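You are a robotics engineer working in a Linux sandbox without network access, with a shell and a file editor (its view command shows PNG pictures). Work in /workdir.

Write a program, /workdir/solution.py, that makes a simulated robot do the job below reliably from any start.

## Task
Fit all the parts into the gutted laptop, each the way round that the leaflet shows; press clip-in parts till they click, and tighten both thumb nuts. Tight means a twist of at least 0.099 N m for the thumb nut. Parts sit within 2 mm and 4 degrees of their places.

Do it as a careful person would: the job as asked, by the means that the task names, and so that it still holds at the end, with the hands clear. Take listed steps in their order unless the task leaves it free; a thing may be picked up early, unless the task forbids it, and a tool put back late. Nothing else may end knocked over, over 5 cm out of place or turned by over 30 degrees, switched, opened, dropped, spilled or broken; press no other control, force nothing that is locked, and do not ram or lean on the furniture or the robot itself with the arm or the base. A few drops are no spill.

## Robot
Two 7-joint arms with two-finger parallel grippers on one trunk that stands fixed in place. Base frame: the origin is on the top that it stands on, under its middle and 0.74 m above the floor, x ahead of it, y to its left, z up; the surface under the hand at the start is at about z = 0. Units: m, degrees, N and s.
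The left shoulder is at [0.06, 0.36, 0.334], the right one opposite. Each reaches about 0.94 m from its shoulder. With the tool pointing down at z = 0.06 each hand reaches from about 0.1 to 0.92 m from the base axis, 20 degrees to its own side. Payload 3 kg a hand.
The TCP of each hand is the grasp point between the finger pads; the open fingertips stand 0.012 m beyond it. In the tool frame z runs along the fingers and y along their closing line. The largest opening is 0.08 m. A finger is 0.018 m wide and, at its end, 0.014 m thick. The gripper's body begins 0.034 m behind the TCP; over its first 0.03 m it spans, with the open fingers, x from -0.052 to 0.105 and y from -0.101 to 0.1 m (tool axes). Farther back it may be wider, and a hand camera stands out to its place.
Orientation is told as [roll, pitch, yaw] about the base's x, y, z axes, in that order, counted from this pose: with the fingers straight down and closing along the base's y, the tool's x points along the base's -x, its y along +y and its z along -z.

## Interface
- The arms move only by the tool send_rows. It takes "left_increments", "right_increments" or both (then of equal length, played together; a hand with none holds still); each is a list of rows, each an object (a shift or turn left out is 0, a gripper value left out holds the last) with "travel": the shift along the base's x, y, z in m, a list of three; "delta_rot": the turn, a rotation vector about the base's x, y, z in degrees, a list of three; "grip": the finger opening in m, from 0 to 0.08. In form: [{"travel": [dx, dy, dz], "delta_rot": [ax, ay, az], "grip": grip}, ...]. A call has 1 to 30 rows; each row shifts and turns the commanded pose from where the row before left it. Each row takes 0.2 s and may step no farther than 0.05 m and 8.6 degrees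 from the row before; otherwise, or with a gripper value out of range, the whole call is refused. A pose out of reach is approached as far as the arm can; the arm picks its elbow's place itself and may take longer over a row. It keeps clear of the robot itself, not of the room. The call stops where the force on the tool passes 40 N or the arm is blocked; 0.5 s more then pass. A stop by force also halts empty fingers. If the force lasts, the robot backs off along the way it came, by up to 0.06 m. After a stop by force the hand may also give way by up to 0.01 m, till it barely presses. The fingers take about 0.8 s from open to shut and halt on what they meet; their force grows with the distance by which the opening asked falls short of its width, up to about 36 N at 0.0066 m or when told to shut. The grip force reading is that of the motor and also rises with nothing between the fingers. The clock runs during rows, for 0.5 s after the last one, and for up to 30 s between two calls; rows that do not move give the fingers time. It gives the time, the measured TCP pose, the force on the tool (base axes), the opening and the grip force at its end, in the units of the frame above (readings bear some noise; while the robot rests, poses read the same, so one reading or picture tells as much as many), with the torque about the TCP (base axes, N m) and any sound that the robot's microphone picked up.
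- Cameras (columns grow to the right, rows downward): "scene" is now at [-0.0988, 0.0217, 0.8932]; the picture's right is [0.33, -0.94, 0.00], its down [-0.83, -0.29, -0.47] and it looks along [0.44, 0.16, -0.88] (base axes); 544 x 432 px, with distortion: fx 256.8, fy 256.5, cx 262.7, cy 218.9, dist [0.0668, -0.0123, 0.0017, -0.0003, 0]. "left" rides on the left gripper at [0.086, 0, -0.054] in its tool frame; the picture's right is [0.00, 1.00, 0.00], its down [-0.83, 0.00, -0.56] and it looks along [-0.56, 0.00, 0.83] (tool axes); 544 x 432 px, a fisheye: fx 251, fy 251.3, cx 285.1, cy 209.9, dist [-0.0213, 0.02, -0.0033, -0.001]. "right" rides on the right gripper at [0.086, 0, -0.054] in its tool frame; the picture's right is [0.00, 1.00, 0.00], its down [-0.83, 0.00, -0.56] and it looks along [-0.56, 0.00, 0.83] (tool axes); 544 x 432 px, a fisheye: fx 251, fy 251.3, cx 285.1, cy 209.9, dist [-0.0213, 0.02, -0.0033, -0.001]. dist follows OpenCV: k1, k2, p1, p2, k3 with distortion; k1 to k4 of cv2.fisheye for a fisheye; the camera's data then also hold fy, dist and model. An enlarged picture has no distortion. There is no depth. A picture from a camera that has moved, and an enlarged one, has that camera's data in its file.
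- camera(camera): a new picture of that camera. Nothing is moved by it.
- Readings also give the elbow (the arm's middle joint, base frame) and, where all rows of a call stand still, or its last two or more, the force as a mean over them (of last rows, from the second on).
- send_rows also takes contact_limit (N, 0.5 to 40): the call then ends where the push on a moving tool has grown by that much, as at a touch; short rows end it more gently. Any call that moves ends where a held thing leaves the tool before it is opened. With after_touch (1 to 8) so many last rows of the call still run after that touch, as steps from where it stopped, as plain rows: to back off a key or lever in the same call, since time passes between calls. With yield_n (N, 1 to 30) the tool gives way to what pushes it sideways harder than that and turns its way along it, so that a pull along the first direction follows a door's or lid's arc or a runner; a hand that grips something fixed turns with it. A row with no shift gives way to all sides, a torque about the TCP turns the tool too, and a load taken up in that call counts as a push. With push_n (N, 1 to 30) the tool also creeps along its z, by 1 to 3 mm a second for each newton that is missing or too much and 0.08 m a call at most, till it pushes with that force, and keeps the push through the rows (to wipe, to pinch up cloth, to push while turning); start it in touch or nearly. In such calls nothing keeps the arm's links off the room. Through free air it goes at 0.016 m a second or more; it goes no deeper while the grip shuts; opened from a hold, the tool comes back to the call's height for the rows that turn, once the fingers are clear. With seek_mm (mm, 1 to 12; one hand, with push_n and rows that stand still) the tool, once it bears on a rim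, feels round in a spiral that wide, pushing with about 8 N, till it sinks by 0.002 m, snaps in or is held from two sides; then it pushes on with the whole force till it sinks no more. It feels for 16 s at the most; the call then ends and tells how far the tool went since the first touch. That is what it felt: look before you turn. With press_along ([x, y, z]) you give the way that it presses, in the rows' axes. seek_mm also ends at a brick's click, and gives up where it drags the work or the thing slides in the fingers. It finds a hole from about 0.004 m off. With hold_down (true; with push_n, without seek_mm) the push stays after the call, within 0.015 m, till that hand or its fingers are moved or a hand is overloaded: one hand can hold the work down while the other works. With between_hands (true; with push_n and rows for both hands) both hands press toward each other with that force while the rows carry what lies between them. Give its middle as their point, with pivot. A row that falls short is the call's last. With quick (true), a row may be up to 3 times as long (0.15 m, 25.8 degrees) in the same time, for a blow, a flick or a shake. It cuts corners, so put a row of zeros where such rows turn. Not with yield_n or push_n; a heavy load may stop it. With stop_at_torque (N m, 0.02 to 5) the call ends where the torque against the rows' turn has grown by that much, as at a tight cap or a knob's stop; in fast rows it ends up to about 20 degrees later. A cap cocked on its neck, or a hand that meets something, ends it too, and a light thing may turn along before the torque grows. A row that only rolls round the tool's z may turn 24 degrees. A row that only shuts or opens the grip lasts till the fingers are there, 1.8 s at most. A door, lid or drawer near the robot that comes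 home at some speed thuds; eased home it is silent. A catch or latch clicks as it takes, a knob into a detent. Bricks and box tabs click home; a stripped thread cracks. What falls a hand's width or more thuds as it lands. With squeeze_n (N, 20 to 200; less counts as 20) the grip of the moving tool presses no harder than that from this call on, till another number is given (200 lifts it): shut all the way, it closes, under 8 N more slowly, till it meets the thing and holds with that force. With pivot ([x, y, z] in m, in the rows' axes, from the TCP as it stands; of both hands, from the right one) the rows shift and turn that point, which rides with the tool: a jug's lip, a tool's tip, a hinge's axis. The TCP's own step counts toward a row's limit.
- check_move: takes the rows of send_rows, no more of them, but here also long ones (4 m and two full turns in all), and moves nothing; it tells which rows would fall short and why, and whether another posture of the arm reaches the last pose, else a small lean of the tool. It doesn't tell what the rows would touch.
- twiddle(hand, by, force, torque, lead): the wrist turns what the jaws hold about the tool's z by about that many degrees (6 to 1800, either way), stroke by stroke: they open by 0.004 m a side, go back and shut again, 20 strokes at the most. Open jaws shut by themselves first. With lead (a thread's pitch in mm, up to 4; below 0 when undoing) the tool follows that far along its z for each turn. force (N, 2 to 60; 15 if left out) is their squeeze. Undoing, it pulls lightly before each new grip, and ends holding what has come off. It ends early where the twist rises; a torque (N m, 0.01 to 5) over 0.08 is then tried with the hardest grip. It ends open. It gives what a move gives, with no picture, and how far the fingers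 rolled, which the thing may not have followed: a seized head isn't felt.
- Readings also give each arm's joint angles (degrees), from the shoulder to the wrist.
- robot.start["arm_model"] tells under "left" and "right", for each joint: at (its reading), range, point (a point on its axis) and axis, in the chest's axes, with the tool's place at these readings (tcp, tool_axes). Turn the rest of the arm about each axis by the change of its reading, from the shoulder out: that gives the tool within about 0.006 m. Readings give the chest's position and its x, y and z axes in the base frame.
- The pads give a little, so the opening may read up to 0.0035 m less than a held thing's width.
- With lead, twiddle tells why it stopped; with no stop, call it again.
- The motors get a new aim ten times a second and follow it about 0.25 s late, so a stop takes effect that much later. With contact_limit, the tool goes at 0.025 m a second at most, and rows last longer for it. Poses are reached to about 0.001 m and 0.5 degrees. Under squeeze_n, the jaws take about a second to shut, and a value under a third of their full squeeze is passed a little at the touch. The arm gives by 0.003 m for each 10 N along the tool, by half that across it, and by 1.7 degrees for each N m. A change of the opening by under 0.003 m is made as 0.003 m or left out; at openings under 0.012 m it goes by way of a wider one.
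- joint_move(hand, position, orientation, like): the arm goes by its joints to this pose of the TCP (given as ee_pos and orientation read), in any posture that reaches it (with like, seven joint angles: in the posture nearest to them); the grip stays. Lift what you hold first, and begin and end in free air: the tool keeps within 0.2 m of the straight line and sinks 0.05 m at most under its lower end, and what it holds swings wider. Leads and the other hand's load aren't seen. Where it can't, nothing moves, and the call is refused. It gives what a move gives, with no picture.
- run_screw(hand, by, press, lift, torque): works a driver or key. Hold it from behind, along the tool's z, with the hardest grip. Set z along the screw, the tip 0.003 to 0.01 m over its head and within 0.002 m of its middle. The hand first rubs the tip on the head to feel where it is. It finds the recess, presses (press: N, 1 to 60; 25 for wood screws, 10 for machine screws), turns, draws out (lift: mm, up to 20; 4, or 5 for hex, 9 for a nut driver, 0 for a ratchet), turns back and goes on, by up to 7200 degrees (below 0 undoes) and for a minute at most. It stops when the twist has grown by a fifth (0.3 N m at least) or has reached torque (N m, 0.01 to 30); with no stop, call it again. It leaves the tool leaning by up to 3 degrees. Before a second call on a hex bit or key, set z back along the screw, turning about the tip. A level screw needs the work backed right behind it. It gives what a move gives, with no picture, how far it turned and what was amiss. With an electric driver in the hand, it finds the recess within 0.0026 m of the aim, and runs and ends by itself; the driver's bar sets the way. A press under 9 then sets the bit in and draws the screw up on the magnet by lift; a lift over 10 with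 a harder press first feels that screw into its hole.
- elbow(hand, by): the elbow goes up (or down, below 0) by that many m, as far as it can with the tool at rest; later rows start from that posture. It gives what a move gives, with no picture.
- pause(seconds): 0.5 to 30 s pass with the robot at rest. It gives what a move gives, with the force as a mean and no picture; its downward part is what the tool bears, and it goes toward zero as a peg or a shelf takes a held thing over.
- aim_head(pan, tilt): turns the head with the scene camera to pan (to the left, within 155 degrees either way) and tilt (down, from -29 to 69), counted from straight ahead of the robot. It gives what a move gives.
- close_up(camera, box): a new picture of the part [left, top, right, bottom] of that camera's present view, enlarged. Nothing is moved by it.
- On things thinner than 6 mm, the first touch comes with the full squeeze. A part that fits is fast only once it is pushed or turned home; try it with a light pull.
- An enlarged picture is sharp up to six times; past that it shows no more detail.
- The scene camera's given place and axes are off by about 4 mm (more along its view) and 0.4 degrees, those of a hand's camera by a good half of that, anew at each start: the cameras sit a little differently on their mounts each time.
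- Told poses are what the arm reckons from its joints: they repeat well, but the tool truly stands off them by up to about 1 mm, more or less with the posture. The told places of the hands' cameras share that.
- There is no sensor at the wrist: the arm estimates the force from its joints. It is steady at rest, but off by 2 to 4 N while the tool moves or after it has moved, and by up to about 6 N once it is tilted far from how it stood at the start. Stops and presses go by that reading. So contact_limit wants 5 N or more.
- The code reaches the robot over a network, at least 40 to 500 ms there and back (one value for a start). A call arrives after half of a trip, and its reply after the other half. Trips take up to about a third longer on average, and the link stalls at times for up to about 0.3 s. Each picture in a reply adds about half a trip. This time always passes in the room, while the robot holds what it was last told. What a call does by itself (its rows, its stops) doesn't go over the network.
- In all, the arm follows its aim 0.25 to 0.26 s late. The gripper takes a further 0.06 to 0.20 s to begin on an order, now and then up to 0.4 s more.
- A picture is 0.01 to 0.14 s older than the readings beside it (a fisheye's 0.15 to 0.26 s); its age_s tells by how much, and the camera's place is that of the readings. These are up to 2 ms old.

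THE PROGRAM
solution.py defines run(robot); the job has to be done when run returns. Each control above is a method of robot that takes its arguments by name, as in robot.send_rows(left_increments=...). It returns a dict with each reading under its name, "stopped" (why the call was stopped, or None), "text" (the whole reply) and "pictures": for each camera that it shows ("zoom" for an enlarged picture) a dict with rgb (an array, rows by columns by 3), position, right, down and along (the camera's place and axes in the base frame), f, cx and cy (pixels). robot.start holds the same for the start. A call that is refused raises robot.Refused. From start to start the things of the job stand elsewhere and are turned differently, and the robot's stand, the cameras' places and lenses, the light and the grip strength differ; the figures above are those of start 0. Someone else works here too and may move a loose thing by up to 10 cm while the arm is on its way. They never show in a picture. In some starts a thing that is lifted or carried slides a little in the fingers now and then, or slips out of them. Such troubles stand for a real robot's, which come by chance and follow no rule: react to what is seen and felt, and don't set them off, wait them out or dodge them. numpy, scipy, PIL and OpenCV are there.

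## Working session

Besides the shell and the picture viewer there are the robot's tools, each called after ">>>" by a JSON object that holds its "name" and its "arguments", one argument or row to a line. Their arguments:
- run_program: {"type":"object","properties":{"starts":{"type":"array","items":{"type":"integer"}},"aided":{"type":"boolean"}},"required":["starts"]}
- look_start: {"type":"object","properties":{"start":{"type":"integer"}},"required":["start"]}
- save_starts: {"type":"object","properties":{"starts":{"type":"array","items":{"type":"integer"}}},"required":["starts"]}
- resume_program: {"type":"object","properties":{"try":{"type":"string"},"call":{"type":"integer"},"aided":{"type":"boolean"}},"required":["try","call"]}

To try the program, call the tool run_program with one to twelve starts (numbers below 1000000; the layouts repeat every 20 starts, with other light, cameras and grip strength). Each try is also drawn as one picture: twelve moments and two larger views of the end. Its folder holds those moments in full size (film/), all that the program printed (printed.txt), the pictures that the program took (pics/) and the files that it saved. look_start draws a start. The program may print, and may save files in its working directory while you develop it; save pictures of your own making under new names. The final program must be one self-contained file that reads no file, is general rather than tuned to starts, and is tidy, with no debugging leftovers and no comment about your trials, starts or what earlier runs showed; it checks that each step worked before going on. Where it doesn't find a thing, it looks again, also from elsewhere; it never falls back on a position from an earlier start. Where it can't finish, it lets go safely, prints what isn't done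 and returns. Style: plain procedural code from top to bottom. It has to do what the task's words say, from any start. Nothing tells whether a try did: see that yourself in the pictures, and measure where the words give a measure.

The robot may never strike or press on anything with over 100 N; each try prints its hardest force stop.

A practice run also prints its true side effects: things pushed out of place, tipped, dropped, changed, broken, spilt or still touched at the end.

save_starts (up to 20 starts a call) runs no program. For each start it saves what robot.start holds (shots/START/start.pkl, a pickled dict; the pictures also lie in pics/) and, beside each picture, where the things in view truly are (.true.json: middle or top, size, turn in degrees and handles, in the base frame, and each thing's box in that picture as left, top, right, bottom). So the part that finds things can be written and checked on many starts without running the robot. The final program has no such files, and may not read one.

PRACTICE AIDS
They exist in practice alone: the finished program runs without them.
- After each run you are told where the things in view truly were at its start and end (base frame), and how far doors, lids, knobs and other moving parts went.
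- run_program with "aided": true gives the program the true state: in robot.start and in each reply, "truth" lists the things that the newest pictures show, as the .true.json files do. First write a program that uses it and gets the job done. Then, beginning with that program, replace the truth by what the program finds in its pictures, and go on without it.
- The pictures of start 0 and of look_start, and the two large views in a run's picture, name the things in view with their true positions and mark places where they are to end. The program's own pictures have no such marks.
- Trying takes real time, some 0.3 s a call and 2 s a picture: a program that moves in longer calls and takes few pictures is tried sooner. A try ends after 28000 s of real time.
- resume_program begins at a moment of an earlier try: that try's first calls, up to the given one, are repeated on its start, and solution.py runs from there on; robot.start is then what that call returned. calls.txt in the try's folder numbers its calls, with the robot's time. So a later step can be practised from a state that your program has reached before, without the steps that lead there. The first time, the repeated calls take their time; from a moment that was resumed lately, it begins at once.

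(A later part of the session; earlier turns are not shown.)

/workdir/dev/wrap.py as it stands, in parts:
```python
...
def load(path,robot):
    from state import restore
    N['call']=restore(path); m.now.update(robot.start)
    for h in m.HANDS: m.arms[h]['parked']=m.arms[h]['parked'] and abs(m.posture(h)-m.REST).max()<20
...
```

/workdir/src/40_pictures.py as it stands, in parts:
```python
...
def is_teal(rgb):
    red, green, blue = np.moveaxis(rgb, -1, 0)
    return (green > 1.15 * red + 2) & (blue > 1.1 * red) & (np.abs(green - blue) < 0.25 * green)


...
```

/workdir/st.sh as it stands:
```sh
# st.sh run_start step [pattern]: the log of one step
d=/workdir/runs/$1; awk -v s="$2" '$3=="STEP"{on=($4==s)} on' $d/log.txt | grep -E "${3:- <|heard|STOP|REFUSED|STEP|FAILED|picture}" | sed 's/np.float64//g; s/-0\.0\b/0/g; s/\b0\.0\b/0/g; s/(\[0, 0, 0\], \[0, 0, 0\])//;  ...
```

>>> {"name": "run_program", "arguments": {
  "starts": [29,30,33,40,42,44,47,48,54,55,56,57]
}}

```text
start 29: the program ran to its end; ended at 2810 s after 1595 calls; force stops 3, the hardest at 40 N; side effects: none; picture: runs/065_start29/film.png
truly, at the start (base frame, m): gutted laptop middle [0.318, 0.51, 0.009], turned -89.0 degrees; main board middle [0.148, 0.834, 0.016], turned -16.0 degrees; heat sink middle [0.41, 0.814, 0.009], turned -100.0 degrees; cooling fan middle [0.227, 0.99, 0.005], turned -127.0 degrees; port board middle [0.524, 0.023, 0.005], turned -128.0 degrees; laptop speaker middle [0.489, 0.323, 0.005], turned -77.0 degrees; laptop speaker middle [0.367, -0.024, 0.005], turned 92.0 degrees; processor middle [0.228, 0.169, 0.015], turned -95.0 degrees; ram module middle [0.229, 0.243, 0.016], turned -95.0 degrees; ram module middle [0.29,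 0.238, 0.016], turned -95.0 degrees; solid state stick middle [0.284, 0.14, 0.016], turned -95.0 degrees; wifi card middle [0.223, 0.109, 0.016], turned -95.0 degrees; coin cell middle [0.274, 0.069, 0.016], turned -95.0 degrees; thumb nut middle [0.443, 0.152, 0.005], turned 83.0 degrees; charging jack middle [0.439, 0.212, 0.006], turned -140.0 degrees; hinge cover middle [0.378, 0.047, 0.005], turned -20.0 degrees
truly, at the end (base frame, m): gutted laptop middle [0.344, 0.513, 0.009], turned -88.0 degrees; main board middle [0.379, 0.483, 0.022], turned -88.0 degrees; heat sink middle [0.397, 0.603, 0.019], turned -87.0 degrees; cooling fan middle [0.392, 0.638, 0.015], turned -88.0 degrees; port board middle [0.332, 0.65, 0.017], turned -86.0 degrees; laptop speaker middle [0.28, 0.362, 0.015], turned 93.0 degrees; laptop speaker middle [0.268, 0.658, 0.015], turned -87.0 degrees; processor middle [0.392, 0.552, 0.019], turned -88.0 degrees; ram module middle [0.357, 0.444, 0.02], turned -87.0 degrees; ram module middle [0.407, 0.446, 0.02], turned -88.0 degrees; solid state stick middle [0.337, 0.538, 0.02], turned -88.0 degrees; wifi card middle [0.411, 0.396, 0.02], turned -88.0 degrees; thumb nut middle [0.362, 0.551, 0.028], turned 67.0 degrees; charging jack middle [0.422, 0.359, 0.016], turned -88.0 degrees; hinge cover middle [0.451, 0.461, 0.015], turned 92.0 degrees; hinge cover middle [0.446, 0.575, 0.015], turned 92.0 degrees
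0 right hand has no clear way to its aim. x3; 10 laptop is not where it was.

start 30: the program ran to its end; ended at 2843 s after 1758 calls; force stops 0; side effects: none; picture: runs/065_start30/film.png
truly, at the start (base frame, m): gutted laptop middle [0.289, 0.047, 0.009], turned -90.0 degrees; main board middle [0.291, 0.545, 0.016], turned -40.0 degrees; heat sink middle [0.351, 0.315, 0.009], turned -81.0 degrees; cooling fan middle [0.345, 0.482, 0.005], turned -81.0 degrees; port board middle [0.453, -0.299, 0.005], turned 17.0 degrees; laptop speaker middle [0.353, -0.449, 0.005], turned -113.0 degrees; laptop speaker middle [0.45, -0.199, 0.005], turned 46.0 degrees; processor middle [0.204, -0.274, 0.015], turned -88.0 degrees; ram module middle [0.195, -0.2, 0.016], turned -88.0 degrees; ram module middle [0.257, -0.198, 0.016], turned -88.0 degrees; solid state stick middle [0.263, -0.295, 0.016], turned -88.0 degrees; wifi card middle [0.207, -0.334, 0.016], turned -88.0 degrees; coin cell middle [0.262, -0.368, 0.016], turned -88.0 degrees; hinge cover middle [0.074, -0.219, 0.005], turned -47.0 degrees; hinge cover middle [0.015, -0.093, 0.005], turned -140.0 degrees; slim hard disk middle [0.355, -0.252, 0.004], turned -4.0 degrees
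truly, at the end (base frame, m): gutted laptop middle [0.288, 0.047, 0.009], turned -90.0 degrees; main board middle [0.322, 0.016, 0.022], turned -90.0 degrees; heat sink middle [0.344, 0.134, 0.019], turned -89.0 degrees; cooling fan middle [0.341, 0.171, 0.015], turned -90.0 degrees; port board middle [0.281, 0.185, 0.017], turned -90.0 degrees; laptop speaker middle [0.217, 0.195, 0.015], turned -90.0 degrees; laptop speaker middle [0.218, -0.101, 0.015], turned 91.0 degrees; ram module middle [0.298, -0.023, 0.02], turned -90.0 degrees; ram module middle [0.348, -0.022, 0.02], turned -90.0 degrees; solid state stick middle [0.282, 0.071, 0.02], turned -90.0 degrees; wifi card middle [0.351, -0.073, 0.02], turned -90.0 degrees; coin cell middle [0.301, -0.073, 0.02], turned -117.0 degrees; hinge cover middle [0.392, 0.105, 0.015], turned 90.0 degrees; hinge cover middle [0.393, -0.009, 0.015], turned 91.0 degrees; slim hard disk middle [0.218, -0.038, 0.014], turned -90.0 degrees; flat battery pack middle [0.218, 0.091, 0.015], turned -90.0 degrees
13 hinge cover has slid too far in fingers.

start 33: the program ran to its end; ended at 3040 s after 1819 calls; force stops 0; side effects: none; picture: runs/065_start33/film.png
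truly, at the start (base frame, m): gutted laptop middle [0.285, 0.26, 0.009], turned -90.0 degrees; main board middle [0.124, 0.599, 0.016], turned 142.0 degrees; heat sink middle [0.354, 0.567, 0.009], turned -100.0 degrees; cooling fan middle [0.348, 0.776, 0.005], turned 142.0 degrees; port board middle [0.4, -0.081, 0.005], turned -16.0 degrees; laptop speaker middle [0.45, 0.033, 0.005], turned -60.0 degrees; laptop speaker middle [0.556, -0.127, 0.005], turned -150.0 degrees; processor middle [0.245, -0.059, 0.015], turned -86.0 degrees; ram module middle [0.234, 0.014, 0.016], turned -86.0 degrees; ram module middle [0.296, 0.019, 0.016], turned -86.0 degrees; solid state stick middle [0.305, -0.079, 0.016], turned -86.0 degrees; wifi card middle [0.25, -0.119, 0.016], turned -86.0 degrees; coin cell middle [0.306, -0.151, 0.016], turned -86.0 degrees; charging jack middle [-0.034, 0.077, 0.006], turned 153.0 degrees; hinge cover middle [0.43, 0.247, 0.005], turned 71.0 degrees; hinge cover middle [0.136, -0.062, 0.005], turned -23.0 degrees
truly, at the end (base frame, m): gutted laptop middle [0.286, 0.284, 0.009], turned -91.0 degrees; main board middle [0.32, 0.251, 0.022], turned -91.0 degrees; heat sink middle [0.345, 0.368, 0.019], turned -91.0 degrees; cooling fan middle [0.343, 0.405, 0.015], turned -91.0 degrees; port board middle [0.283, 0.421, 0.017], turned -91.0 degrees; laptop speaker middle [0.219, 0.433, 0.015], turned -91.0 degrees; laptop speaker middle [0.212, 0.137, 0.015], turned -91.0 degrees; processor middle [0.337, 0.318, 0.019], turned -91.0 degrees; ram module middle [0.345, 0.212, 0.02], turned -91.0 degrees; ram module middle [0.295, 0.213, 0.02], turned -91.0 degrees; solid state stick middle [0.281, 0.308, 0.02], turned -91.0 degrees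; wifi card middle [0.345, 0.161, 0.02], turned -91.0 degrees; hinge cover middle [0.39, 0.224, 0.015], turned -91.0 degrees; hinge cover middle [0.392, 0.338, 0.015], turned -92.0 degrees; slim hard disk middle [0.214, 0.201, 0.014], turned -91.0 degrees; flat battery pack middle [0.217, 0.33, 0.015], turned -91.0 degrees
0 right hand does not feel laptop's floor.

start 40: the program ran to its end; ended at 2307 s after 1523 calls; force stops 0; side effects: none; picture: runs/065_start40/film.png
truly, at the start (base frame, m): gutted laptop middle [0.338, 0.308, 0.009], turned -85.0 degrees; main board middle [0.189, 0.72, 0.018], turned 116.0 degrees; heat sink middle [0.376, 0.605, 0.009], turned -77.0 degrees; cooling fan middle [0.371, 0.789, 0.005], turned -166.0 degrees; port board middle [0.431, -0.2, 0.005], turned 54.0 degrees; laptop speaker middle [0.427, -0.115, 0.005], turned -104.0 degrees; laptop speaker middle [0.459, -0.012, 0.005], turned -17.0 degrees; processor middle [0.27, -0.03, 0.015], turned -93.0 degrees; ram module middle [0.267, 0.044, 0.016], turned -93.0 degrees; ram module middle [0.329, 0.041, 0.016], turned -93.0 degrees; solid state stick middle [0.327, -0.057, 0.016], turned -93.0 degrees; wifi card middle [0.267, -0.09, 0.016], turned -93.0 degrees; coin cell middle [0.319, -0.129, 0.016], turned -93.0 degrees; thumb nut middle [0.195, -0.165, 0.005], turned 28.0 degrees; thumb nut middle [0.185, -0.056, 0.005], turned -23.0 degrees; charging jack middle [0.451, 0.104, 0.006], turned 8.0 degrees
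truly, at the end (base frame, m): gutted laptop middle [0.338, 0.31, 0.009], turned -85.0 degrees; main board middle [0.375, 0.281, 0.022], turned -85.0 degrees; heat sink middle [0.388, 0.401, 0.019], turned -85.0 degrees; cooling fan middle [0.381, 0.436, 0.015], turned -85.0 degrees; port board middle [0.321, 0.446, 0.017], turned -85.0 degrees; laptop speaker middle [0.256, 0.451, 0.015], turned 95.0 degrees; laptop speaker middle [0.281, 0.156, 0.015], turned -85.0 degrees; ram module middle [0.354, 0.241, 0.02], turned -85.0 degrees; ram module middle [0.404, 0.245, 0.02], turned -85.0 degrees; solid state stick middle [0.33, 0.333, 0.02], turned -85.0 degrees; wifi card middle [0.41, 0.195, 0.02], turned -85.0 degrees; coin cell middle [0.36, 0.19, 0.02], turned -91.0 degrees; charging jack middle [0.423, 0.158, 0.016], turned -85.0 degrees; hinge cover middle [0.448, 0.262, 0.015], turned 95.0 degrees; hinge cover middle [0.438, 0.375, 0.015], turned 95.0 degrees; slim hard disk middle [0.276, 0.219, 0.014], turned -85.0 degrees

start 42: the program ran to its end; ended at 7197 s after 4291 calls; force stops 316, the hardest at 117 N; side effects: none; picture: runs/065_start42/film.png
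truly, at the start (base frame, m): gutted laptop middle [0.315, 0.211, 0.009], turned -88.0 degrees; main board middle [0.353, 0.708, 0.017], turned 1.0 degrees; heat sink middle [0.418, 0.508, 0.009], turned -125.0 degrees; port board middle [0.65, -0.04, 0.005], turned 178.0 degrees; laptop speaker middle [0.658, -0.127, 0.005], turned 117.0 degrees; laptop speaker middle [0.503, 0.011, 0.005], turned 105.0 degrees; processor middle [0.247, -0.118, 0.015], turned -91.0 degrees; ram module middle [0.243, -0.044, 0.016], turned -91.0 degrees; ram module middle [0.305, -0.046, 0.016], turned -91.0 degrees; solid state stick middle [0.305, -0.144, 0.016], turned -91.0 degrees; wifi card middle [0.246, -0.178, 0.016], turned -91.0 degrees; coin cell middle [0.299, -0.216, 0.016], turned -91.0 degrees; thumb nut middle [0.513, 0.163, 0.005], turned -116.0 degrees; hinge cover middle [0.407, -0.112, 0.005], turned 74.0 degrees; hinge cover middle [0.392, -0.023, 0.005], turned 111.0 degrees; slim hard disk middle [0.322, -0.34, 0.004], turned 4.0 degrees
truly, at the end (base frame, m): gutted laptop middle [0.354, 0.216, 0.009], turned -89.0 degrees; main board middle [0.388, 0.185, 0.022], turned -89.0 degrees; heat sink middle [0.411, 0.304, 0.019], turned -89.0 degrees; cooling fan middle [0.406, 0.339, 0.015], turned -89.0 degrees; port board middle [0.65, -0.04, 0.005], turned 178.0 degrees; laptop speaker middle [0.658, -0.127, 0.005], turned 117.0 degrees; laptop speaker middle [0.283, 0.362, 0.015], turned 91.0 degrees; ram module middle [0.365, 0.146, 0.02], turned -89.0 degrees; ram module middle [0.415, 0.147, 0.02], turned -89.0 degrees; solid state stick middle [0.348, 0.24, 0.02], turned -89.0 degrees; wifi card middle [0.418, 0.096, 0.02], turned -89.0 degrees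; thumb nut middle [0.374, 0.252, 0.028], turned -130.0 degrees; hinge cover middle [0.46, 0.16, 0.015], turned 91.0 degrees; hinge cover middle [0.459, 0.274, 0.015], turned 90.0 degrees; slim hard disk middle [0.285, 0.13, 0.014], turned -89.0 degrees; flat battery pack middle [0.596, 0.091, 0.005], turned 169.0 degrees
FAILED 8 port board
FAILED 16 battery
FAILED 18 speaker
0 Part of table is not seen: left arm was stopped: stopped (le x3; 0 Part of table is not seen: right arm was stopped: stopped (r x3; 8 Looking all over table for port board. x20; 8 Part of table is not seen: left hand has no clear way to its x20; 8 Part of table is not seen: left arm was stopped: stopped (le x40; 8 Part of table is not seen: right arm was stopped: stopped (r x60; 8 port board is nowhere to be seen. x10; 10 Looking all over table for speaker. x2; 10 Part of table is not seen: left hand has no clear way to its x2; 10 Part of table is not seen: left arm was stopped: stopped (le x4; 10 Part of table is not seen: right arm was stopped: stopped (r x6; 10 speaker does not get down beside thumb nut.

start 44: the program ran to its end; ended at 2440 s after 1552 calls; force stops 0; side effects: none; picture: runs/065_start44/film.png
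truly, at the start (base frame, m): gutted laptop middle [0.311, 0.165, 0.009], turned -94.0 degrees; main board middle [0.307, 0.627, 0.014], turned -21.0 degrees; heat sink middle [0.41, 0.435, 0.009], turned -90.0 degrees; cooling fan middle [0.569, 0.655, 0.005], turned 179.0 degrees; port board middle [0.564, 0.02, 0.005], turned 19.0 degrees; laptop speaker middle [0.573, -0.117, 0.005], turned -97.0 degrees; laptop speaker middle [0.385, -0.123, 0.005], turned -72.0 degrees; processor middle [0.234, -0.148, 0.015], turned -94.0 degrees; ram module middle [0.233, -0.074, 0.016], turned -94.0 degrees; ram module middle [0.294, -0.078, 0.016], turned -94.0 degrees; solid state stick middle [0.29, -0.176, 0.016], turned -94.0 degrees; wifi card middle [0.23, -0.208, 0.016], turned -94.0 degrees; coin cell middle [0.282, -0.248, 0.016], turned -94.0 degrees; thumb nut middle [0.348, -0.046, 0.005], turned -68.0 degrees; thumb nut middle [0.155, -0.176, 0.005], turned 170.0 degrees; charging jack middle [0.651, -0.182, 0.006], turned 57.0 degrees
truly, at the end (base frame, m): gutted laptop middle [0.31, 0.166, 0.009], turned -93.0 degrees; main board middle [0.342, 0.132, 0.022], turned -93.0 degrees; heat sink middle [0.372, 0.248, 0.019], turned -93.0 degrees; cooling fan middle [0.372, 0.285, 0.015], turned -93.0 degrees; port board middle [0.313, 0.303, 0.017], turned -94.0 degrees; laptop speaker middle [0.231, 0.023, 0.015], turned -93.0 degrees; laptop speaker middle [0.249, 0.317, 0.015], turned -93.0 degrees; ram module middle [0.316, 0.095, 0.02], turned -93.0 degrees; ram module middle [0.366, 0.092, 0.02], turned -93.0 degrees; solid state stick middle [0.305, 0.19, 0.02], turned -93.0 degrees; wifi card middle [0.365, 0.041, 0.02], turned -94.0 degrees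; coin cell middle [0.315, 0.044, 0.02], turned -105.0 degrees; thumb nut middle [0.392, 0.197, 0.028], turned -85.0 degrees; thumb nut middle [0.332, 0.2, 0.028], turned -61.0 degrees; charging jack middle [0.373, 0.004, 0.016], turned -93.0 degrees; hinge cover middle [0.412, 0.103, 0.015], turned -93.0 degrees

start 47: the program ran to its end; ended at 2478 s after 1597 calls; force stops 2, the hardest at 40 N; side effects: none; picture: runs/065_start47/film.png
truly, at the start (base frame, m): gutted laptop middle [0.331, 0.413, 0.009], turned -91.0 degrees; main board middle [0.082, 0.645, 0.009], turned -97.0 degrees; heat sink middle [0.432, 0.68, 0.009], turned -84.0 degrees; cooling fan middle [0.445, 0.82, 0.005], turned 88.0 degrees; port board middle [0.339, -0.066, 0.005], turned -7.0 degrees; laptop speaker middle [0.44, 0.046, 0.005], turned -145.0 degrees; laptop speaker middle [0.095, 0.031, 0.005], turned -57.0 degrees; processor middle [0.249, 0.088, 0.015], turned -90.0 degrees; ram module middle [0.243, 0.162, 0.016], turned -90.0 degrees; ram module middle [0.305, 0.162, 0.016], turned -90.0 degrees; solid state stick middle [0.307, 0.064, 0.016], turned -90.0 degrees; wifi card middle [0.249, 0.028, 0.016], turned -90.0 degrees; coin cell middle [0.303, -0.008, 0.016], turned -90.0 degrees; thumb nut middle [0.606, -0.012, 0.005], turned -149.0 degrees; charging jack middle [0.184, 0.059, 0.006], turned 53.0 degrees; hinge cover middle [0.463, 0.149, 0.005], turned -145.0 degrees
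truly, at the end (base frame, m): gutted laptop middle [0.368, 0.415, 0.009], turned -91.0 degrees; main board middle [0.401, 0.383, 0.022], turned -91.0 degrees; heat sink middle [0.427, 0.5, 0.019], turned -91.0 degrees; cooling fan middle [0.425, 0.537, 0.015], turned -91.0 degrees; port board middle [0.365, 0.553, 0.017], turned -90.0 degrees; laptop speaker middle [0.301, 0.565, 0.015], turned -92.0 degrees; laptop speaker middle [0.295, 0.269, 0.015], turned -91.0 degrees; processor middle [0.419, 0.451, 0.019], turned -91.0 degrees; ram module middle [0.377, 0.345, 0.02], turned -91.0 degrees; ram module middle [0.427, 0.344, 0.02], turned -91.0 degrees; solid state stick middle [0.363, 0.44, 0.02], turned -91.0 degrees; wifi card middle [0.428, 0.293, 0.02], turned -91.0 degrees; coin cell middle [0.378, 0.294, 0.02], turned -94.0 degrees; thumb nut middle [0.389, 0.451, 0.028], turned -173.0 degrees; charging jack middle [0.437, 0.256, 0.016], turned -93.0 degrees; hinge cover middle [0.472, 0.356, 0.015], turned -91.0 degrees

start 48: the program ran to its end; ended at 2943 s after 1590 calls; force stops 0; side effects: none; picture: runs/065_start48/film.png
truly, at the start (base frame, m): gutted laptop middle [0.295, 0.211, 0.009], turned -89.0 degrees; main board middle [0.306, 0.665, 0.016], turned -155.0 degrees; heat sink middle [0.372, 0.48, 0.009], turned -80.0 degrees; cooling fan middle [0.363, 0.619, 0.005], turned -75.0 degrees; port board middle [0.448, -0.158, 0.005], turned 58.0 degrees; laptop speaker middle [0.474, -0.062, 0.005], turned 118.0 degrees; laptop speaker middle [0.111, 0.123, 0.005], turned 19.0 degrees; processor middle [0.207, -0.132, 0.015], turned -91.0 degrees; ram module middle [0.202, -0.058, 0.016], turned -91.0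 degrees; ram module middle [0.264, -0.059, 0.016], turned -91.0 degrees; solid state stick middle [0.265, -0.157, 0.016], turned -91.0 degrees; wifi card middle [0.207, -0.192, 0.016], turned -91.0 degrees; thumb nut middle [0.559, 0.042, 0.005], turned 111.0 degrees; charging jack middle [0.397, -0.039, 0.006], turned -176.0 degrees; hinge cover middle [0.355, 0.007, 0.005], turned 179.0 degrees; hinge cover middle [0.299, -0.292, 0.005], turned 134.0 degrees
truly, at the end (base frame, m): gutted laptop middle [0.335, 0.215, 0.009], turned -90.0 degrees; main board middle [0.368, 0.183, 0.022], turned -90.0 degrees; heat sink middle [0.392, 0.301, 0.019], turned -90.0 degrees; cooling fan middle [0.389, 0.338, 0.015], turned -90.0 degrees; port board middle [0.329, 0.352, 0.017], turned -89.0 degrees; laptop speaker middle [0.264, 0.067, 0.015], turned 89.0 degrees; laptop speaker middle [0.265, 0.363, 0.015], turned 90.0 degrees; ram module middle [0.344, 0.145, 0.02], turned -90.0 degrees; ram module middle [0.394, 0.145, 0.02], turned -90.0 degrees; solid state stick middle [0.328, 0.239, 0.02], turned -90.0 degrees; wifi card middle [0.396, 0.094, 0.02], turned -90.0 degrees; thumb nut middle [0.354, 0.251, 0.028], turned -146.0 degrees; charging jack middle [0.406, 0.057, 0.016], turned -89.0 degrees; hinge cover middle [0.439, 0.158, 0.015], turned -90.0 degrees; hinge cover middle [0.44, 0.272, 0.015], turned -90.0 degrees; slim hard disk middle [0.264, 0.13, 0.014], turned -90.0 degrees

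start 54: the program ran to its end; ended at 2943 s after 1622 calls; force stops 0; side effects: none; picture: runs/065_start54/film.png
truly, at the start (base frame, m): gutted laptop middle [0.324, 0.324, 0.009], turned -89.0 degrees; main board middle [0.234, 0.754, 0.018], turned 76.0 degrees; heat sink middle [0.431, 0.593, 0.009], turned -105.0 degrees; cooling fan middle [0.427, 0.819, 0.005], turned 166.0 degrees; port board middle [0.407, -0.003, 0.005], turned -126.0 degrees; laptop speaker middle [0.512, -0.089, 0.005], turned -3.0 degrees; laptop speaker middle [0.427, 0.086, 0.005], turned 86.0 degrees; processor middle [0.249, -0.012, 0.015], turned -90.0 degrees; ram module middle [0.243, 0.062, 0.016], turned -90.0 degrees; ram module middle [0.305, 0.062, 0.016], turned -90.0 degrees; solid state stick middle [0.307, -0.036, 0.016], turned -90.0 degrees; wifi card middle [0.249, -0.072, 0.016], turned -90.0 degrees; coin cell middle [0.303, -0.108, 0.016], turned -90.0 degrees; thumb nut middle [0.554, 0.235, 0.005], turned -85.0 degrees; charging jack middle [0.691, 0.169, 0.006], turned -122.0 degrees; hinge cover middle [0.08, -0.087, 0.005], turned -159.0 degrees
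truly, at the end (base frame, m): gutted laptop middle [0.363, 0.322, 0.009], turned -88.0 degrees; main board middle [0.398, 0.292, 0.022], turned -88.0 degrees; heat sink middle [0.417, 0.411, 0.019], turned -87.0 degrees; cooling fan middle [0.412, 0.447, 0.015], turned -88.0 degrees; port board middle [0.351, 0.459, 0.017], turned -86.0 degrees; laptop speaker middle [0.299, 0.172, 0.015], turned -88.0 degrees; laptop speaker middle [0.287, 0.468, 0.015], turned -88.0 degrees; ram module middle [0.376, 0.253, 0.02], turned -88.0 degrees; ram module middle [0.426, 0.255, 0.02], turned -88.0 degrees; solid state stick middle [0.356, 0.346, 0.02], turned -88.0 degrees; wifi card middle [0.43, 0.204, 0.02], turned -88.0 degrees; coin cell middle [0.38, 0.202, 0.02], turned -88.0 degrees; thumb nut middle [0.441, 0.362, 0.028], turned -131.0 degrees; charging jack middle [0.442, 0.168, 0.016], turned -88.0 degrees; hinge cover middle [0.471, 0.27, 0.015], turned -88.0 degrees; hinge cover middle [0.466, 0.384, 0.015], turned -88.0 degrees
9 heat sink is not where it was.

start 55: the program ran to its end; ended at 3275 s after 1692 calls; force stops 0; side effects: none; picture: runs/065_start55/film.png
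truly, at the start (base frame, m): gutted laptop middle [0.282, 0.206, 0.009], turned -91.0 degrees; main board middle [0.275, 0.706, 0.015], turned 146.0 degrees; heat sink middle [0.331, 0.481, 0.009], turned -95.0 degrees; cooling fan middle [0.378, 0.695, 0.005], turned 7.0 degrees; port board middle [0.303, -0.131, 0.005], turned -106.0 degrees; laptop speaker middle [0.463, -0.188, 0.005], turned -49.0 degrees; laptop speaker middle [0.337, -0.037, 0.005], turned 159.0 degrees; processor middle [0.148, -0.118, 0.015], turned -92.0 degrees; ram module middle [0.144, -0.044, 0.016], turned -92.0 degrees; ram module middle [0.206, -0.045, 0.016], turned -92.0 degrees; solid state stick middle [0.205, -0.143, 0.016], turned -92.0 degrees; wifi card middle [0.146, -0.178, 0.016], turned -92.0 degrees; coin cell middle [0.199, -0.215, 0.016], turned -92.0 degrees; thumb nut middle [0.512, -0.096, 0.005], turned -5.0 degrees; charging jack middle [-0.062, 0.09, 0.006], turned 42.0 degrees; hinge cover middle [0.403, -0.151, 0.005], turned 105.0 degrees
truly, at the end (base frame, m): gutted laptop middle [0.282, 0.207, 0.009], turned -91.0 degrees; main board middle [0.315, 0.174, 0.022], turned -91.0 degrees; heat sink middle [0.341, 0.292, 0.019], turned -91.0 degrees; cooling fan middle [0.338, 0.329, 0.015], turned -91.0 degrees; port board middle [0.278, 0.344, 0.017], turned -91.0 degrees; laptop speaker middle [0.209, 0.06, 0.015], turned -91.0 degrees; laptop speaker middle [0.215, 0.356, 0.015], turned -91.0 degrees; ram module middle [0.291, 0.137, 0.02], turned -91.0 degrees; ram module middle [0.341, 0.136, 0.02], turned -91.0 degrees; solid state stick middle [0.276, 0.231, 0.02], turned -91.0 degrees; wifi card middle [0.342, 0.085, 0.02], turned -91.0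 degrees; thumb nut middle [0.303, 0.243, 0.028], turned 95.0 degrees; charging jack middle [0.35, 0.047, 0.016], turned -91.0 degrees; hinge cover middle [0.388, 0.262, 0.015], turned 89.0 degrees; hinge cover middle [0.385, 0.148, 0.015], turned -91.0 degrees; slim hard disk middle [0.21, 0.123, 0.014], turned -91.0 degrees

start 56: the program ran to its end; ended at 4914 s after 2600 calls; force stops 0; side effects: none; picture: runs/065_start56/film.png
truly, at the start (base frame, m): gutted laptop middle [0.281, 0.275, 0.009], turned -90.0 degrees; heat sink middle [0.375, 0.536, 0.009], turned -98.0 degrees; cooling fan middle [0.392, 0.67, 0.005], turned -107.0 degrees; port board middle [0.574, 0.107, 0.005], turned 119.0 degrees; laptop speaker middle [0.357, -0.143, 0.005], turned 106.0 degrees; laptop speaker middle [0.331, -0.246, 0.005], turned 89.0 degrees; processor middle [0.23, -0.036, 0.015], turned -91.0 degrees; ram module middle [0.225, 0.038, 0.016], turned -91.0 degrees; ram module middle [0.287, 0.036, 0.016], turned -91.0 degrees; solid state stick middle [0.287, -0.062, 0.016], turned -91.0 degrees; wifi card middle [0.228, -0.096, 0.016], turned -91.0 degrees; coin cell middle [0.281, -0.133, 0.016], turned -91.0 degrees; thumb nut middle [0.389, 0.012, 0.005], turned -90.0 degrees; charging jack middle [0.373, -0.084, 0.006], turned 120.0 degrees; hinge cover middle [0.162, -0.021, 0.005], turned 67.0 degrees; hinge cover middle [0.469, 0.042, 0.005], turned -140.0 degrees
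truly, at the end (base frame, m): gutted laptop middle [0.278, 0.276, 0.009], turned -90.0 degrees; main board middle [0.297, 0.25, 0.022], turned -95.0 degrees; heat sink middle [0.33, 0.367, 0.019], turned -95.0 degrees; cooling fan middle [0.333, 0.399, 0.015], turned -91.0 degrees; port board middle [0.273, 0.413, 0.017], turned -90.0 degrees; laptop speaker middle [0.357, -0.143, 0.005], turned 106.0 degrees; laptop speaker middle [0.331, -0.246, 0.005], turned 89.0 degrees; processor middle [0.318, 0.316, 0.02], turned -95.0 degrees; ram module middle [0.27, 0.214, 0.021], turned -95.0 degrees; ram module middle [0.319, 0.21, 0.02], turned -95.0 degrees; solid state stick middle [0.262, 0.309, 0.021], turned -95.0 degrees; wifi card middle [0.317, 0.159, 0.02], turned -95.0 degrees; coin cell middle [0.267, 0.163, 0.02], turned -98.0 degrees; thumb nut middle [0.291, 0.291, 0.023], turned -137.0 degrees; thumb nut middle [0.348, 0.314, 0.028], turned -110.0 degrees; charging jack middle [0.373, -0.084, 0.006], turned 120.0 degrees
FAILED 11 thumb nut
FAILED 12 hinge cover
the laptop is not to be found
FAILED 13 hinge cover
the laptop is not to be found
FAILED 14 charging jack
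the laptop is not to be found
FAILED 15 hard disk
the laptop is not to be found
FAILED 16 battery
the laptop is not to be found
FAILED 17 speaker
the laptop is not to be found
FAILED 18 speaker
the laptop is not to be found
0 left arm was stopped: stopped (left hand): held thing left t; 8 left arm was stopped: stopped (left hand): held thing left t; 11 left arm was stopped: stopped (left hand): held thing left t; 11 thumb nut has slid too far in fingers.; 11 thumb nut does not go home.; 11 thumb nut does not lie right in its place.; 11 thumb nut is not where it was. x4; 11 Looking all over table for thumb nut. x8; 11 Looking with other hand: left hand has no clear way to its a; 11 thumb nut is nowhere to be seen. x2; 12 hinge cover does not lie right in its place.; 12 hinge cover is not where it was. x2

start 57: the program ran to its end; ended at 2617 s after 1794 calls; force stops 1, the hardest at 40 N; side effects: none; picture: runs/065_start57/film.png
truly, at the start (base frame, m): gutted laptop middle [0.325, 0.42, 0.009], turned -90.0 degrees; main board middle [0.207, 0.735, 0.018], turned -158.0 degrees; heat sink middle [0.438, 0.689, 0.009], turned -106.0 degrees; cooling fan middle [0.403, 0.876, 0.005], turned 6.0 degrees; port board middle [0.052, 0.166, 0.005], turned -114.0 degrees; laptop speaker middle [0.486, 0.099, 0.005], turned -89.0 degrees; laptop speaker middle [0.138, 0.267, 0.005], turned 4.0 degrees; processor middle [0.249, 0.088, 0.015], turned -90.0 degrees; ram module middle [0.243, 0.162, 0.016], turned -90.0 degrees; ram module middle [0.305, 0.162, 0.016], turned -90.0 degrees; solid state stick middle [0.307, 0.064, 0.016], turned -90.0 degrees; wifi card middle [0.249, 0.028, 0.016], turned -90.0 degrees; coin cell middle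 [0.303, -0.008, 0.016], turned -90.0 degrees; thumb nut middle [0.506, 0.046, 0.005], turned -42.0 degrees; thumb nut middle [0.539, 0.193, 0.005], turned -80.0 degrees; charging jack middle [0.467, 0.199, 0.006], turned -108.0 degrees
truly, at the end (base frame, m): gutted laptop middle [0.35, 0.394, 0.009], turned -90.0 degrees; main board middle [0.385, 0.362, 0.022], turned -90.0 degrees; heat sink middle [0.409, 0.481, 0.019], turned -90.0 degrees; cooling fan middle [0.404, 0.517, 0.015], turned -90.0 degrees; port board middle [0.345, 0.531, 0.017], turned -91.0 degrees; laptop speaker middle [0.281, 0.245, 0.015], turned -90.0 degrees; laptop speaker middle [0.28, 0.542, 0.015], turned -90.0 degrees; processor middle [0.401, 0.43, 0.019], turned -90.0 degrees; ram module middle [0.361, 0.324, 0.02], turned -90.0 degrees; ram module middle [0.411, 0.324, 0.02], turned -90.0 degrees; solid state stick middle [0.345, 0.418, 0.02], turned -90.0 degrees; wifi card middle [0.413, 0.273, 0.02], turned -90.0 degrees; coin cell middle [0.363, 0.273, 0.02], turned -94.0 degrees; thumb nut middle [0.371, 0.43, 0.028], turned -149.0 degrees; thumb nut middle [0.431, 0.43, 0.028], turned -96.0 degrees; charging jack middle [0.422, 0.236, 0.016], turned -90.0 degrees
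0 right camera does not see laptop where it was.; 17 speaker does not go into its place.
```

```bash
cd /workdir && head -60 runs/065_start42/log.txt | sed 's/np.float64//g' | cut -c1-330 | grep -v "fit " | head -48
```

```text
   7     4 send l  ([-20.0, 0.0, 95.2], [0.0, -0.0, 0.0]) t 7.5 (537.5 182.3 360.0) [0.0, -0.1, -0.1] F [1.1, 1.4, -1.0] gap 0.08 gf 0.1  
   8     4 send r  ([-20.0, 0.0, 79.4], [0.0, -0.0, 0.0]) t 8.9 (503.7 -210.7 360.3) [0.0, 0.0, -0.1] F [-0.5, -1.9, -0.4] gap 0.08 gf 0.1  
   9     4 join r  0.0 t 10.5 (440.3 -294.5 502.7) [0.2, -0.2, 22.5] F [-0.6, -0.7, -0.3] gap 0.08 gf 0.0  
  10     5 join r  1.0 t 12.1 (295.7 -360.0 646.2) [-0.1, 0.0, 45.0] F [-1.3, -0.4, -0.2] gap 0.08 gf 0.1  
  11     5 join l  18.0 t 14.0 (695.4 410.4 372.9) [-0.7, 0.7, 11.3] F [-4.3, 1.9, 1.8] gap 0.08 gf 0.1 STOP stopped (left hand): the force on the tool passed its limit at 44 N (the readings are from after the stop); the commanded pose is now the measured one stops so far: 1, the hardest at 44 N / stopped (left hand): the force 
  11     5 SAY Part of the table is not seen: the left arm was stopped: stopped (left hand): the force on the tool passed its limit at 44 N (the readings are from after the stop); the commanded pose is now the measured one
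  12     6 join l  1.0 t 16.6 (426.8 665.7 366.5) [-0.1, 0.3, 43.4] F [-0.3, 0.9, -0.4] gap 0.08 gf 0.0  stops so far: 1, the hardest at 44 N
  13     6 join l  2.0 t 18.4 (139.5 666.2 360.6) [0.1, -0.1, 75.5] F [0.6, 1.8, 0.5] gap 0.08 gf 0.1  stops so far: 1, the hardest at 44 N
  14     7 picture 0 left [0.136 0.654 0.   ] 0.27
  15     9 join l  0.0 t 21.4 (442.1 659.3 359.9) [0.0, 0.0, 38.5] F [-0.3, 1.2, 0.8] gap 0.08 gf 0.0  stops so far: 1, the hardest at 44 N
  16     9 join l  3.0 t 23.4 (697.1 404.2 363.5) [0.1, 0.0, 4.1] F [0.2, 0.7, 0.0] gap 0.08 gf 0.1 STOP stopped (left hand): the force on the tool passed its limit at 40 N (the readings are from after the stop); the commanded pose is now the measured one stops so far: 2, the hardest at 44 N / stopped (left hand): the force on t
  16     9 SAY Part of the table is not seen: the left arm was stopped: stopped (left hand): the force on the tool passed its limit at 40 N (the readings are from after the stop); the commanded pose is now the measured one
  17    10 join l  0.0 t 24.9 (592.8 393.9 361.8) [0.3, 0.2, 3.6] F [1.1, 0.9, -0.4] gap 0.08 gf 0.1  stops so far: 2, the hardest at 44 N
  18    10 join l  0.0 t 26.3 (481.1 384.5 361.3) [0.0, 0.0, 3.2] F [0.6, 0.4, -0.1] gap 0.08 gf 0.0  stops so far: 2, the hardest at 44 N
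  19    11 join l  0.0 t 27.8 (378.3 376.2 360.9) [0.0, -0.1, 3.3] F [0.1, 1.7, 0.5] gap 0.08 gf 0.1  stops so far: 2, the hardest at 44 N
  20    11 join l  0.0 t 29.4 (288.4 370.8 360.0) [0.0, 0.1, 2.8] F [0.1, -0.4, 0.5] gap 0.08 gf 0.0  stops so far: 2, the hardest at 44 N
  21    12 picture 1 left [0.276 0.37  0.   ] 0.27
  22    13 join l  0.0 t 31.3 (394.2 345.2 359.8) [0.1, 0.2, -2.6] F [-0.3, 0.4, 0.3] gap 0.08 gf 0.1  stops so far: 2, the hardest at 44 N
  23    13 join l  1.0 t 32.9 (511.3 298.8 359.9) [0.1, -0.1, -7.5] F [-0.8, 1.0, -0.8] gap 0.08 gf 0.0  stops so far: 2, the hardest at 44 N
  24    14 join l  4.0 t 34.4 (631.4 229.7 359.2) [-0.2, 0.2, -13.0] F [-1.1, 0.6, 0.6] gap 0.08 gf 0.0  stops so far: 2, the hardest at 44 N
  25    14 join l  12.0 t 35.9 (690.7 179.0 365.6) [0.3, -0.3, -15.3] F [-4.6, 2.8, 2.5] gap 0.08 gf 0.0 STOP stopped (left hand): the force on the tool passed its limit at 44 N (the readings are from after the stop); the commanded pose is now the measured one stops so far: 3, the hardest at 44 N / stopped (left hand): the force
  25    14 SAY Part of the table is not seen: the left arm was stopped: stopped (left hand): the force on the tool passed its limit at 44 N (the readings are from after the stop); the commanded pose is now the measured one
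  26    15 join l  1.0 t 38.0 (394.4 21.9 362.3) [0.1, -0.1, -44.9] F [0.4, 2.2, 0.4] gap 0.08 gf 0.1  stops so far: 3, the hardest at 44 N
  27    15 join l  2.0 t 39.8 (139.1 73.2 359.7) [0.2, -0.1, -74.4] F [-0.5, 1.0, -0.3] gap 0.08 gf 0.0  stops so far: 3, the hardest at 44 N
  28    16 picture 2 left [0.136 0.086 0.   ] 0.27
  29    17 join l  1.0 t 42.9 (296.4 360.0 645.6) [-0.2, -0.1, -45.1] F [0.4, 0.7, 0.1] gap 0.08 gf 0.1  stops so far: 3, the hardest at 44 N
  30    18 join r  0.0 t 44.4 (426.4 -341.8 573.9) [0.1, 0.2, 36.6] F [-1.7, -1.0, 0.7] gap 0.08 gf 0.0  stops so far: 3, the hardest at 44 N
  31    19 join r  3.0 t 45.8 (537.5 -313.1 502.5) [-0.1, 0.1, 28.0] F [-1.3, -0.7, -0.3] gap 0.08 gf 0.1  stops so far: 3, the hardest at 44 N
  32    19 join r  6.0 t 47.5 (690.1 -249.1 391.2) [-0.1, 0.1, 13.0] F [-5.4, -0.5, 0.3] gap 0.08 gf 0.0 STOP stopped (right hand): the force on the tool passed its limit at 46 N (the readings are from after the stop); the commanded pose is now the measured one stops so far: 4, the hardest at 46 N / stopped (right hand): the for
  32    19 SAY Part of the table is not seen: the right arm was stopped: stopped (right hand): the force on the tool passed its limit at 46 N (the readings are from after the stop); the commanded pose is now the measured one
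  33    20 join r  0.0 t 49.4 (536.0 -150.2 382.8) [-0.1, 0.4, 25.8] F [-0.7, -0.6, 0.1] gap 0.08 gf 0.0  stops so far: 4, the hardest at 46 N
  34    20 join r  1.0 t 50.8 (372.7 -121.2 374.9) [-0.2, 0.1, 38.7] F [0.0, -0.9, 0.6] gap 0.08 gf 0.0  stops so far: 4, the hardest at 46 N
  35    21 join r  1.0 t 52.3 (237.2 -139.4 367.7) [0.0, -0.2, 51.8] F [0.1, -1.0, -0.1] gap 0.08 gf 0.0  stops so far: 4, the hardest at 46 N
  36    21 join r  1.0 t 53.7 (141.9 -186.3 359.6) [0.1, -0.2, 64.7] F [-1.6, -0.2, 0.6] gap 0.08 gf 0.0  stops so far: 4, the hardest at 46 N
  37    22 picture 3 right [ 0.136 -0.198  0.   ] 0.27
  38    23 join r  0.0 t 55.6 (259.9 -149.6 359.3) [0.2, 0.0, 46.8] F [-1.1, -1.8, 0.6] gap 0.08 gf 0.1  stops so far: 4, the hardest at 46 N
  39    24 join r  1.0 t 57.1 (418.5 -166.9 359.4) [0.2, 0.1, 28.5] F [-1.7, -0.5, 1.8] gap 0.08 gf 0.1  stops so far: 4, the hardest at 46 N
  40    24 join r  2.0 t 58.8 (591.9 -265.9 359.7) [0.2, -0.1, 10.3] F [-0.4, -1.1, 0.3] gap 0.08 gf 0.1  stops so far: 4, the hardest at 46 N
  41    25 join r  6.0 t 60.4 (696.7 -414.2 362.9) [0.1, 0.0, -4.6] F [-1.3, -0.5, 1.2] gap 0.08 gf 0.1 STOP stopped (right hand): the force on the tool passed its limit at 66 N (the readings are from after the stop); the commanded pose is now the measured one stops so far: 5, the hardest at 66 N / stopped (right hand): the forc
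  41    25 SAY Part of the table is not seen: the right arm was stopped: stopped (right hand): the force on the tool passed its limit at 66 N (the readings are from after the stop); the commanded pose is now the measured one
  42    25 join r  1.0 t 62.6 (483.4 -490.6 361.3) [0.2, -0.2, -17.3] F [-0.4, -1.2, -0.5] gap 0.08 gf 0.0  stops so far: 5, the hardest at 66 N
  43    26 join r  1.0 t 64.1 (379.2 -497.4 360.2) [0.1, 0.0, -23.2] F [0.1, -0.7, 0.2] gap 0.08 gf 0.1  stops so far: 5, the hardest at 66 N
  44    26 join r  1.0 t 65.5 (287.1 -488.6 359.8) [0.0, -0.2, -29.4] F [0.0, -2.2, -0.4] gap 0.08 gf 0.1  stops so far: 5, the hardest at 66 N
  45    27 picture 4 right [ 0.276 -0.482  0.   ] 0.27
  46    27 join r  0.0 t 67.3 (395.5 -542.4 360.2) [-0.1, 0.1, -28.8] F [-1.2, -0.8, -0.2] gap 0.08 gf 0.0  stops so far: 5, the hardest at 66 N
  47    28 join r  1.0 t 68.9 (517.3 -599.2 360.3) [-0.1, 0.1, -27.8] F [-1.5, -1.3, -0.2] gap 0.08 gf 0.1  stops so far: 5, the hardest at 66 N
  48    28 join r  1.0 t 70.6 (641.9 -650.7 359.6) [-0.1, 0.3, -26.8] F [-1.3, -1.4, 1.6] gap 0.08 gf 0.0  stops so far: 5, the hardest at 66 N
  49    29 join r  18.0 t 72.1 (691.4 -669.4 366.0) [0.0, 0.3, -25.7] F [-0.7, -1.0, -0.2] gap 0.08 gf 0.1 STOP stopped (right hand): the force on the tool passed its limit at 40 N (the readings are from after the stop); the commanded pose is now the measured one stops so far: 6, the hardest at 66 N / stopped (right hand): the f
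```

View /workdir/runs/065_start42/film.png

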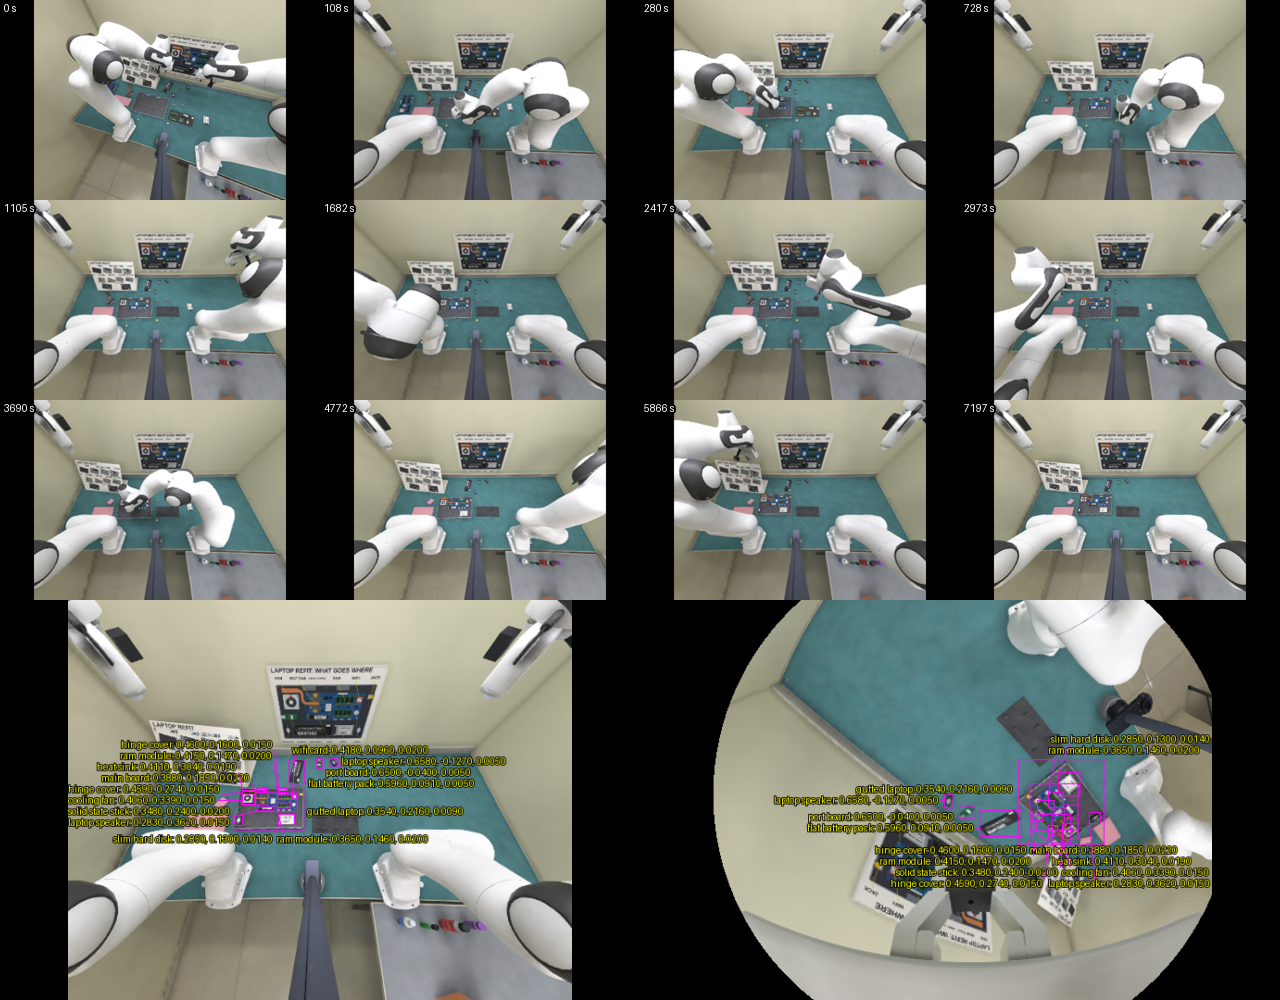

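```bash
cd /workdir && cat > dev/t_n1.py <<'E'
import pickle,glob,sys,collections
sys.path.insert(0,'/workdir/dev')
import numpy as np
by=collections.defaultdict(list)
for f in sorted(glob.glob('/workdir/runs/0[56]*_start*/ck_ready.pkl')):
    room=pickle.load(open(f,'rb'))[0]; k=int(f.split('start')[1].split('/')[0])
    by[k%20].append((k,[round(float(room[n]),3) for n in('front','back','right','left')]))
for L in sorted(by):
    d=dict(by[L]); print(L,d)
E
python dev/t_n1.py; python - <<'E'
import cv2,numpy as np
ims=[cv2.imread('/workdir/runs/065_start42/pics/%03d_scene.png'%k) for k in (2,4,6)]
sys=__import__('sys'); sys.path.insert(0,'/workdir/dev'); import main as m
ms=[np.dstack([255*np.uint8(m.is_teal(cv2.blur(i[...,::-1].astype(np.float32),(2,2))))]*3) for i in ims]
cv2.imwrite('/workdir/o.png',np.vstack([np.hstack(ims),np.hstack(ms)]))
E
```

```text
0 {0: [-0.056, 0.728, -0.824, 0.932], 20: [-0.056, 0.728, -0.832, 0.94], 40: [-0.06, 0.712, -0.828, 0.916]}
1 {1: [-0.104, 0.664, -0.976, 0.772], 21: [-0.1, 0.68, -0.972, 0.784]}
2 {2: [-0.06, 0.724, -0.928, 0.816], 22: [-0.052, 0.732, -0.94, 0.82], 42: [-0.064, 1.096, -0.936, 0.824]}
3 {3: [-0.048, 0.732, -0.836, 0.932], 23: [-0.052, 0.728, -0.836, 0.928], 43: [-0.048, 0.736, -0.832, 0.936]}
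4 {4: [-0.052, 0.728, -0.976, 0.788], 24: [-0.052, 0.728, -0.988, 0.784], 44: [-0.06, 0.72, -0.968, 0.788]}
5 {5: [-0.052, 0.732, -0.828, 0.94], 25: [-0.06, 0.72, -0.832, 0.932]}
6 {6: [-0.056, 0.712, -0.924, 0.82], 26: [-0.06, 0.724, -0.94, 0.824]}
7 {7: [-0.052, 0.72, -0.724, 1.028], 27: [-0.056, 0.728, -0.736, 0.972], 47: [-0.048, 0.724, -0.724, 1.032]}
8 {8: [-0.112, 0.664, -0.928, 0.82], 28: [-0.112, 0.676, -0.94, 0.824], 48: [-0.108, 0.676, -0.944, 0.824]}
9 {9: [-0.056, 0.72, -0.62, 1.124], 29: [-0.056, 0.732, -0.636, 1.108], 49: [-0.056, 0.72, -0.632, 1.02]}
10 {10: [-0.104, 0.684, -1.072, 0.688], 30: [-0.108, 0.676, -1.036, 0.68], 50: [-0.108, 0.672, -1.06, 0.688]}
11 {11: [-0.056, 0.72, -0.832, 0.92], 31: [-0.056, 0.716, -0.824, 0.924]}
12 {12: [-0.06, 0.716, -1.072, 0.664], 32: [-0.056, 0.732, -1.076, 0.696]}
13 {13: [-0.096, 0.672, -0.88, 0.876], 33: [-0.104, 0.672, -0.88, 0.856], 53: [-0.108, 0.664, -0.88, 0.876]}
14 {14: [-0.056, 0.72, -0.828, 0.924], 34: [-0.052, 0.72, -0.828, 0.924], 54: [-0.056, 0.724, -0.836, 0.928]}
15 {15: [-0.156, 0.612, -0.908, 0.828], 35: [-0.16, 0.612, -0.924, 0.828], 55: [-0.152, 0.628, -0.92, 0.836]}
16 {16: [-0.104, 0.676, -0.872, 0.888], 36: [-0.104, 0.676, -0.888, 0.868], 56: [-0.108, 0.676, -0.868, 0.892]}
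17 {17: [-0.052, 0.728, -0.728, 1.036], 37: [-0.06, 0.72, -0.736, 1.02], 57: [-0.048, 0.72, -0.724, 1.028]}
18 {18: [-0.12, 0.664, -0.884, 0.864], 38: [-0.108, 0.664, -0.872, 0.876]}
19 {19: [-0.056, 0.724, -0.832, 0.932], 39: [-0.048, 0.724, -0.824, 0.932]}
```

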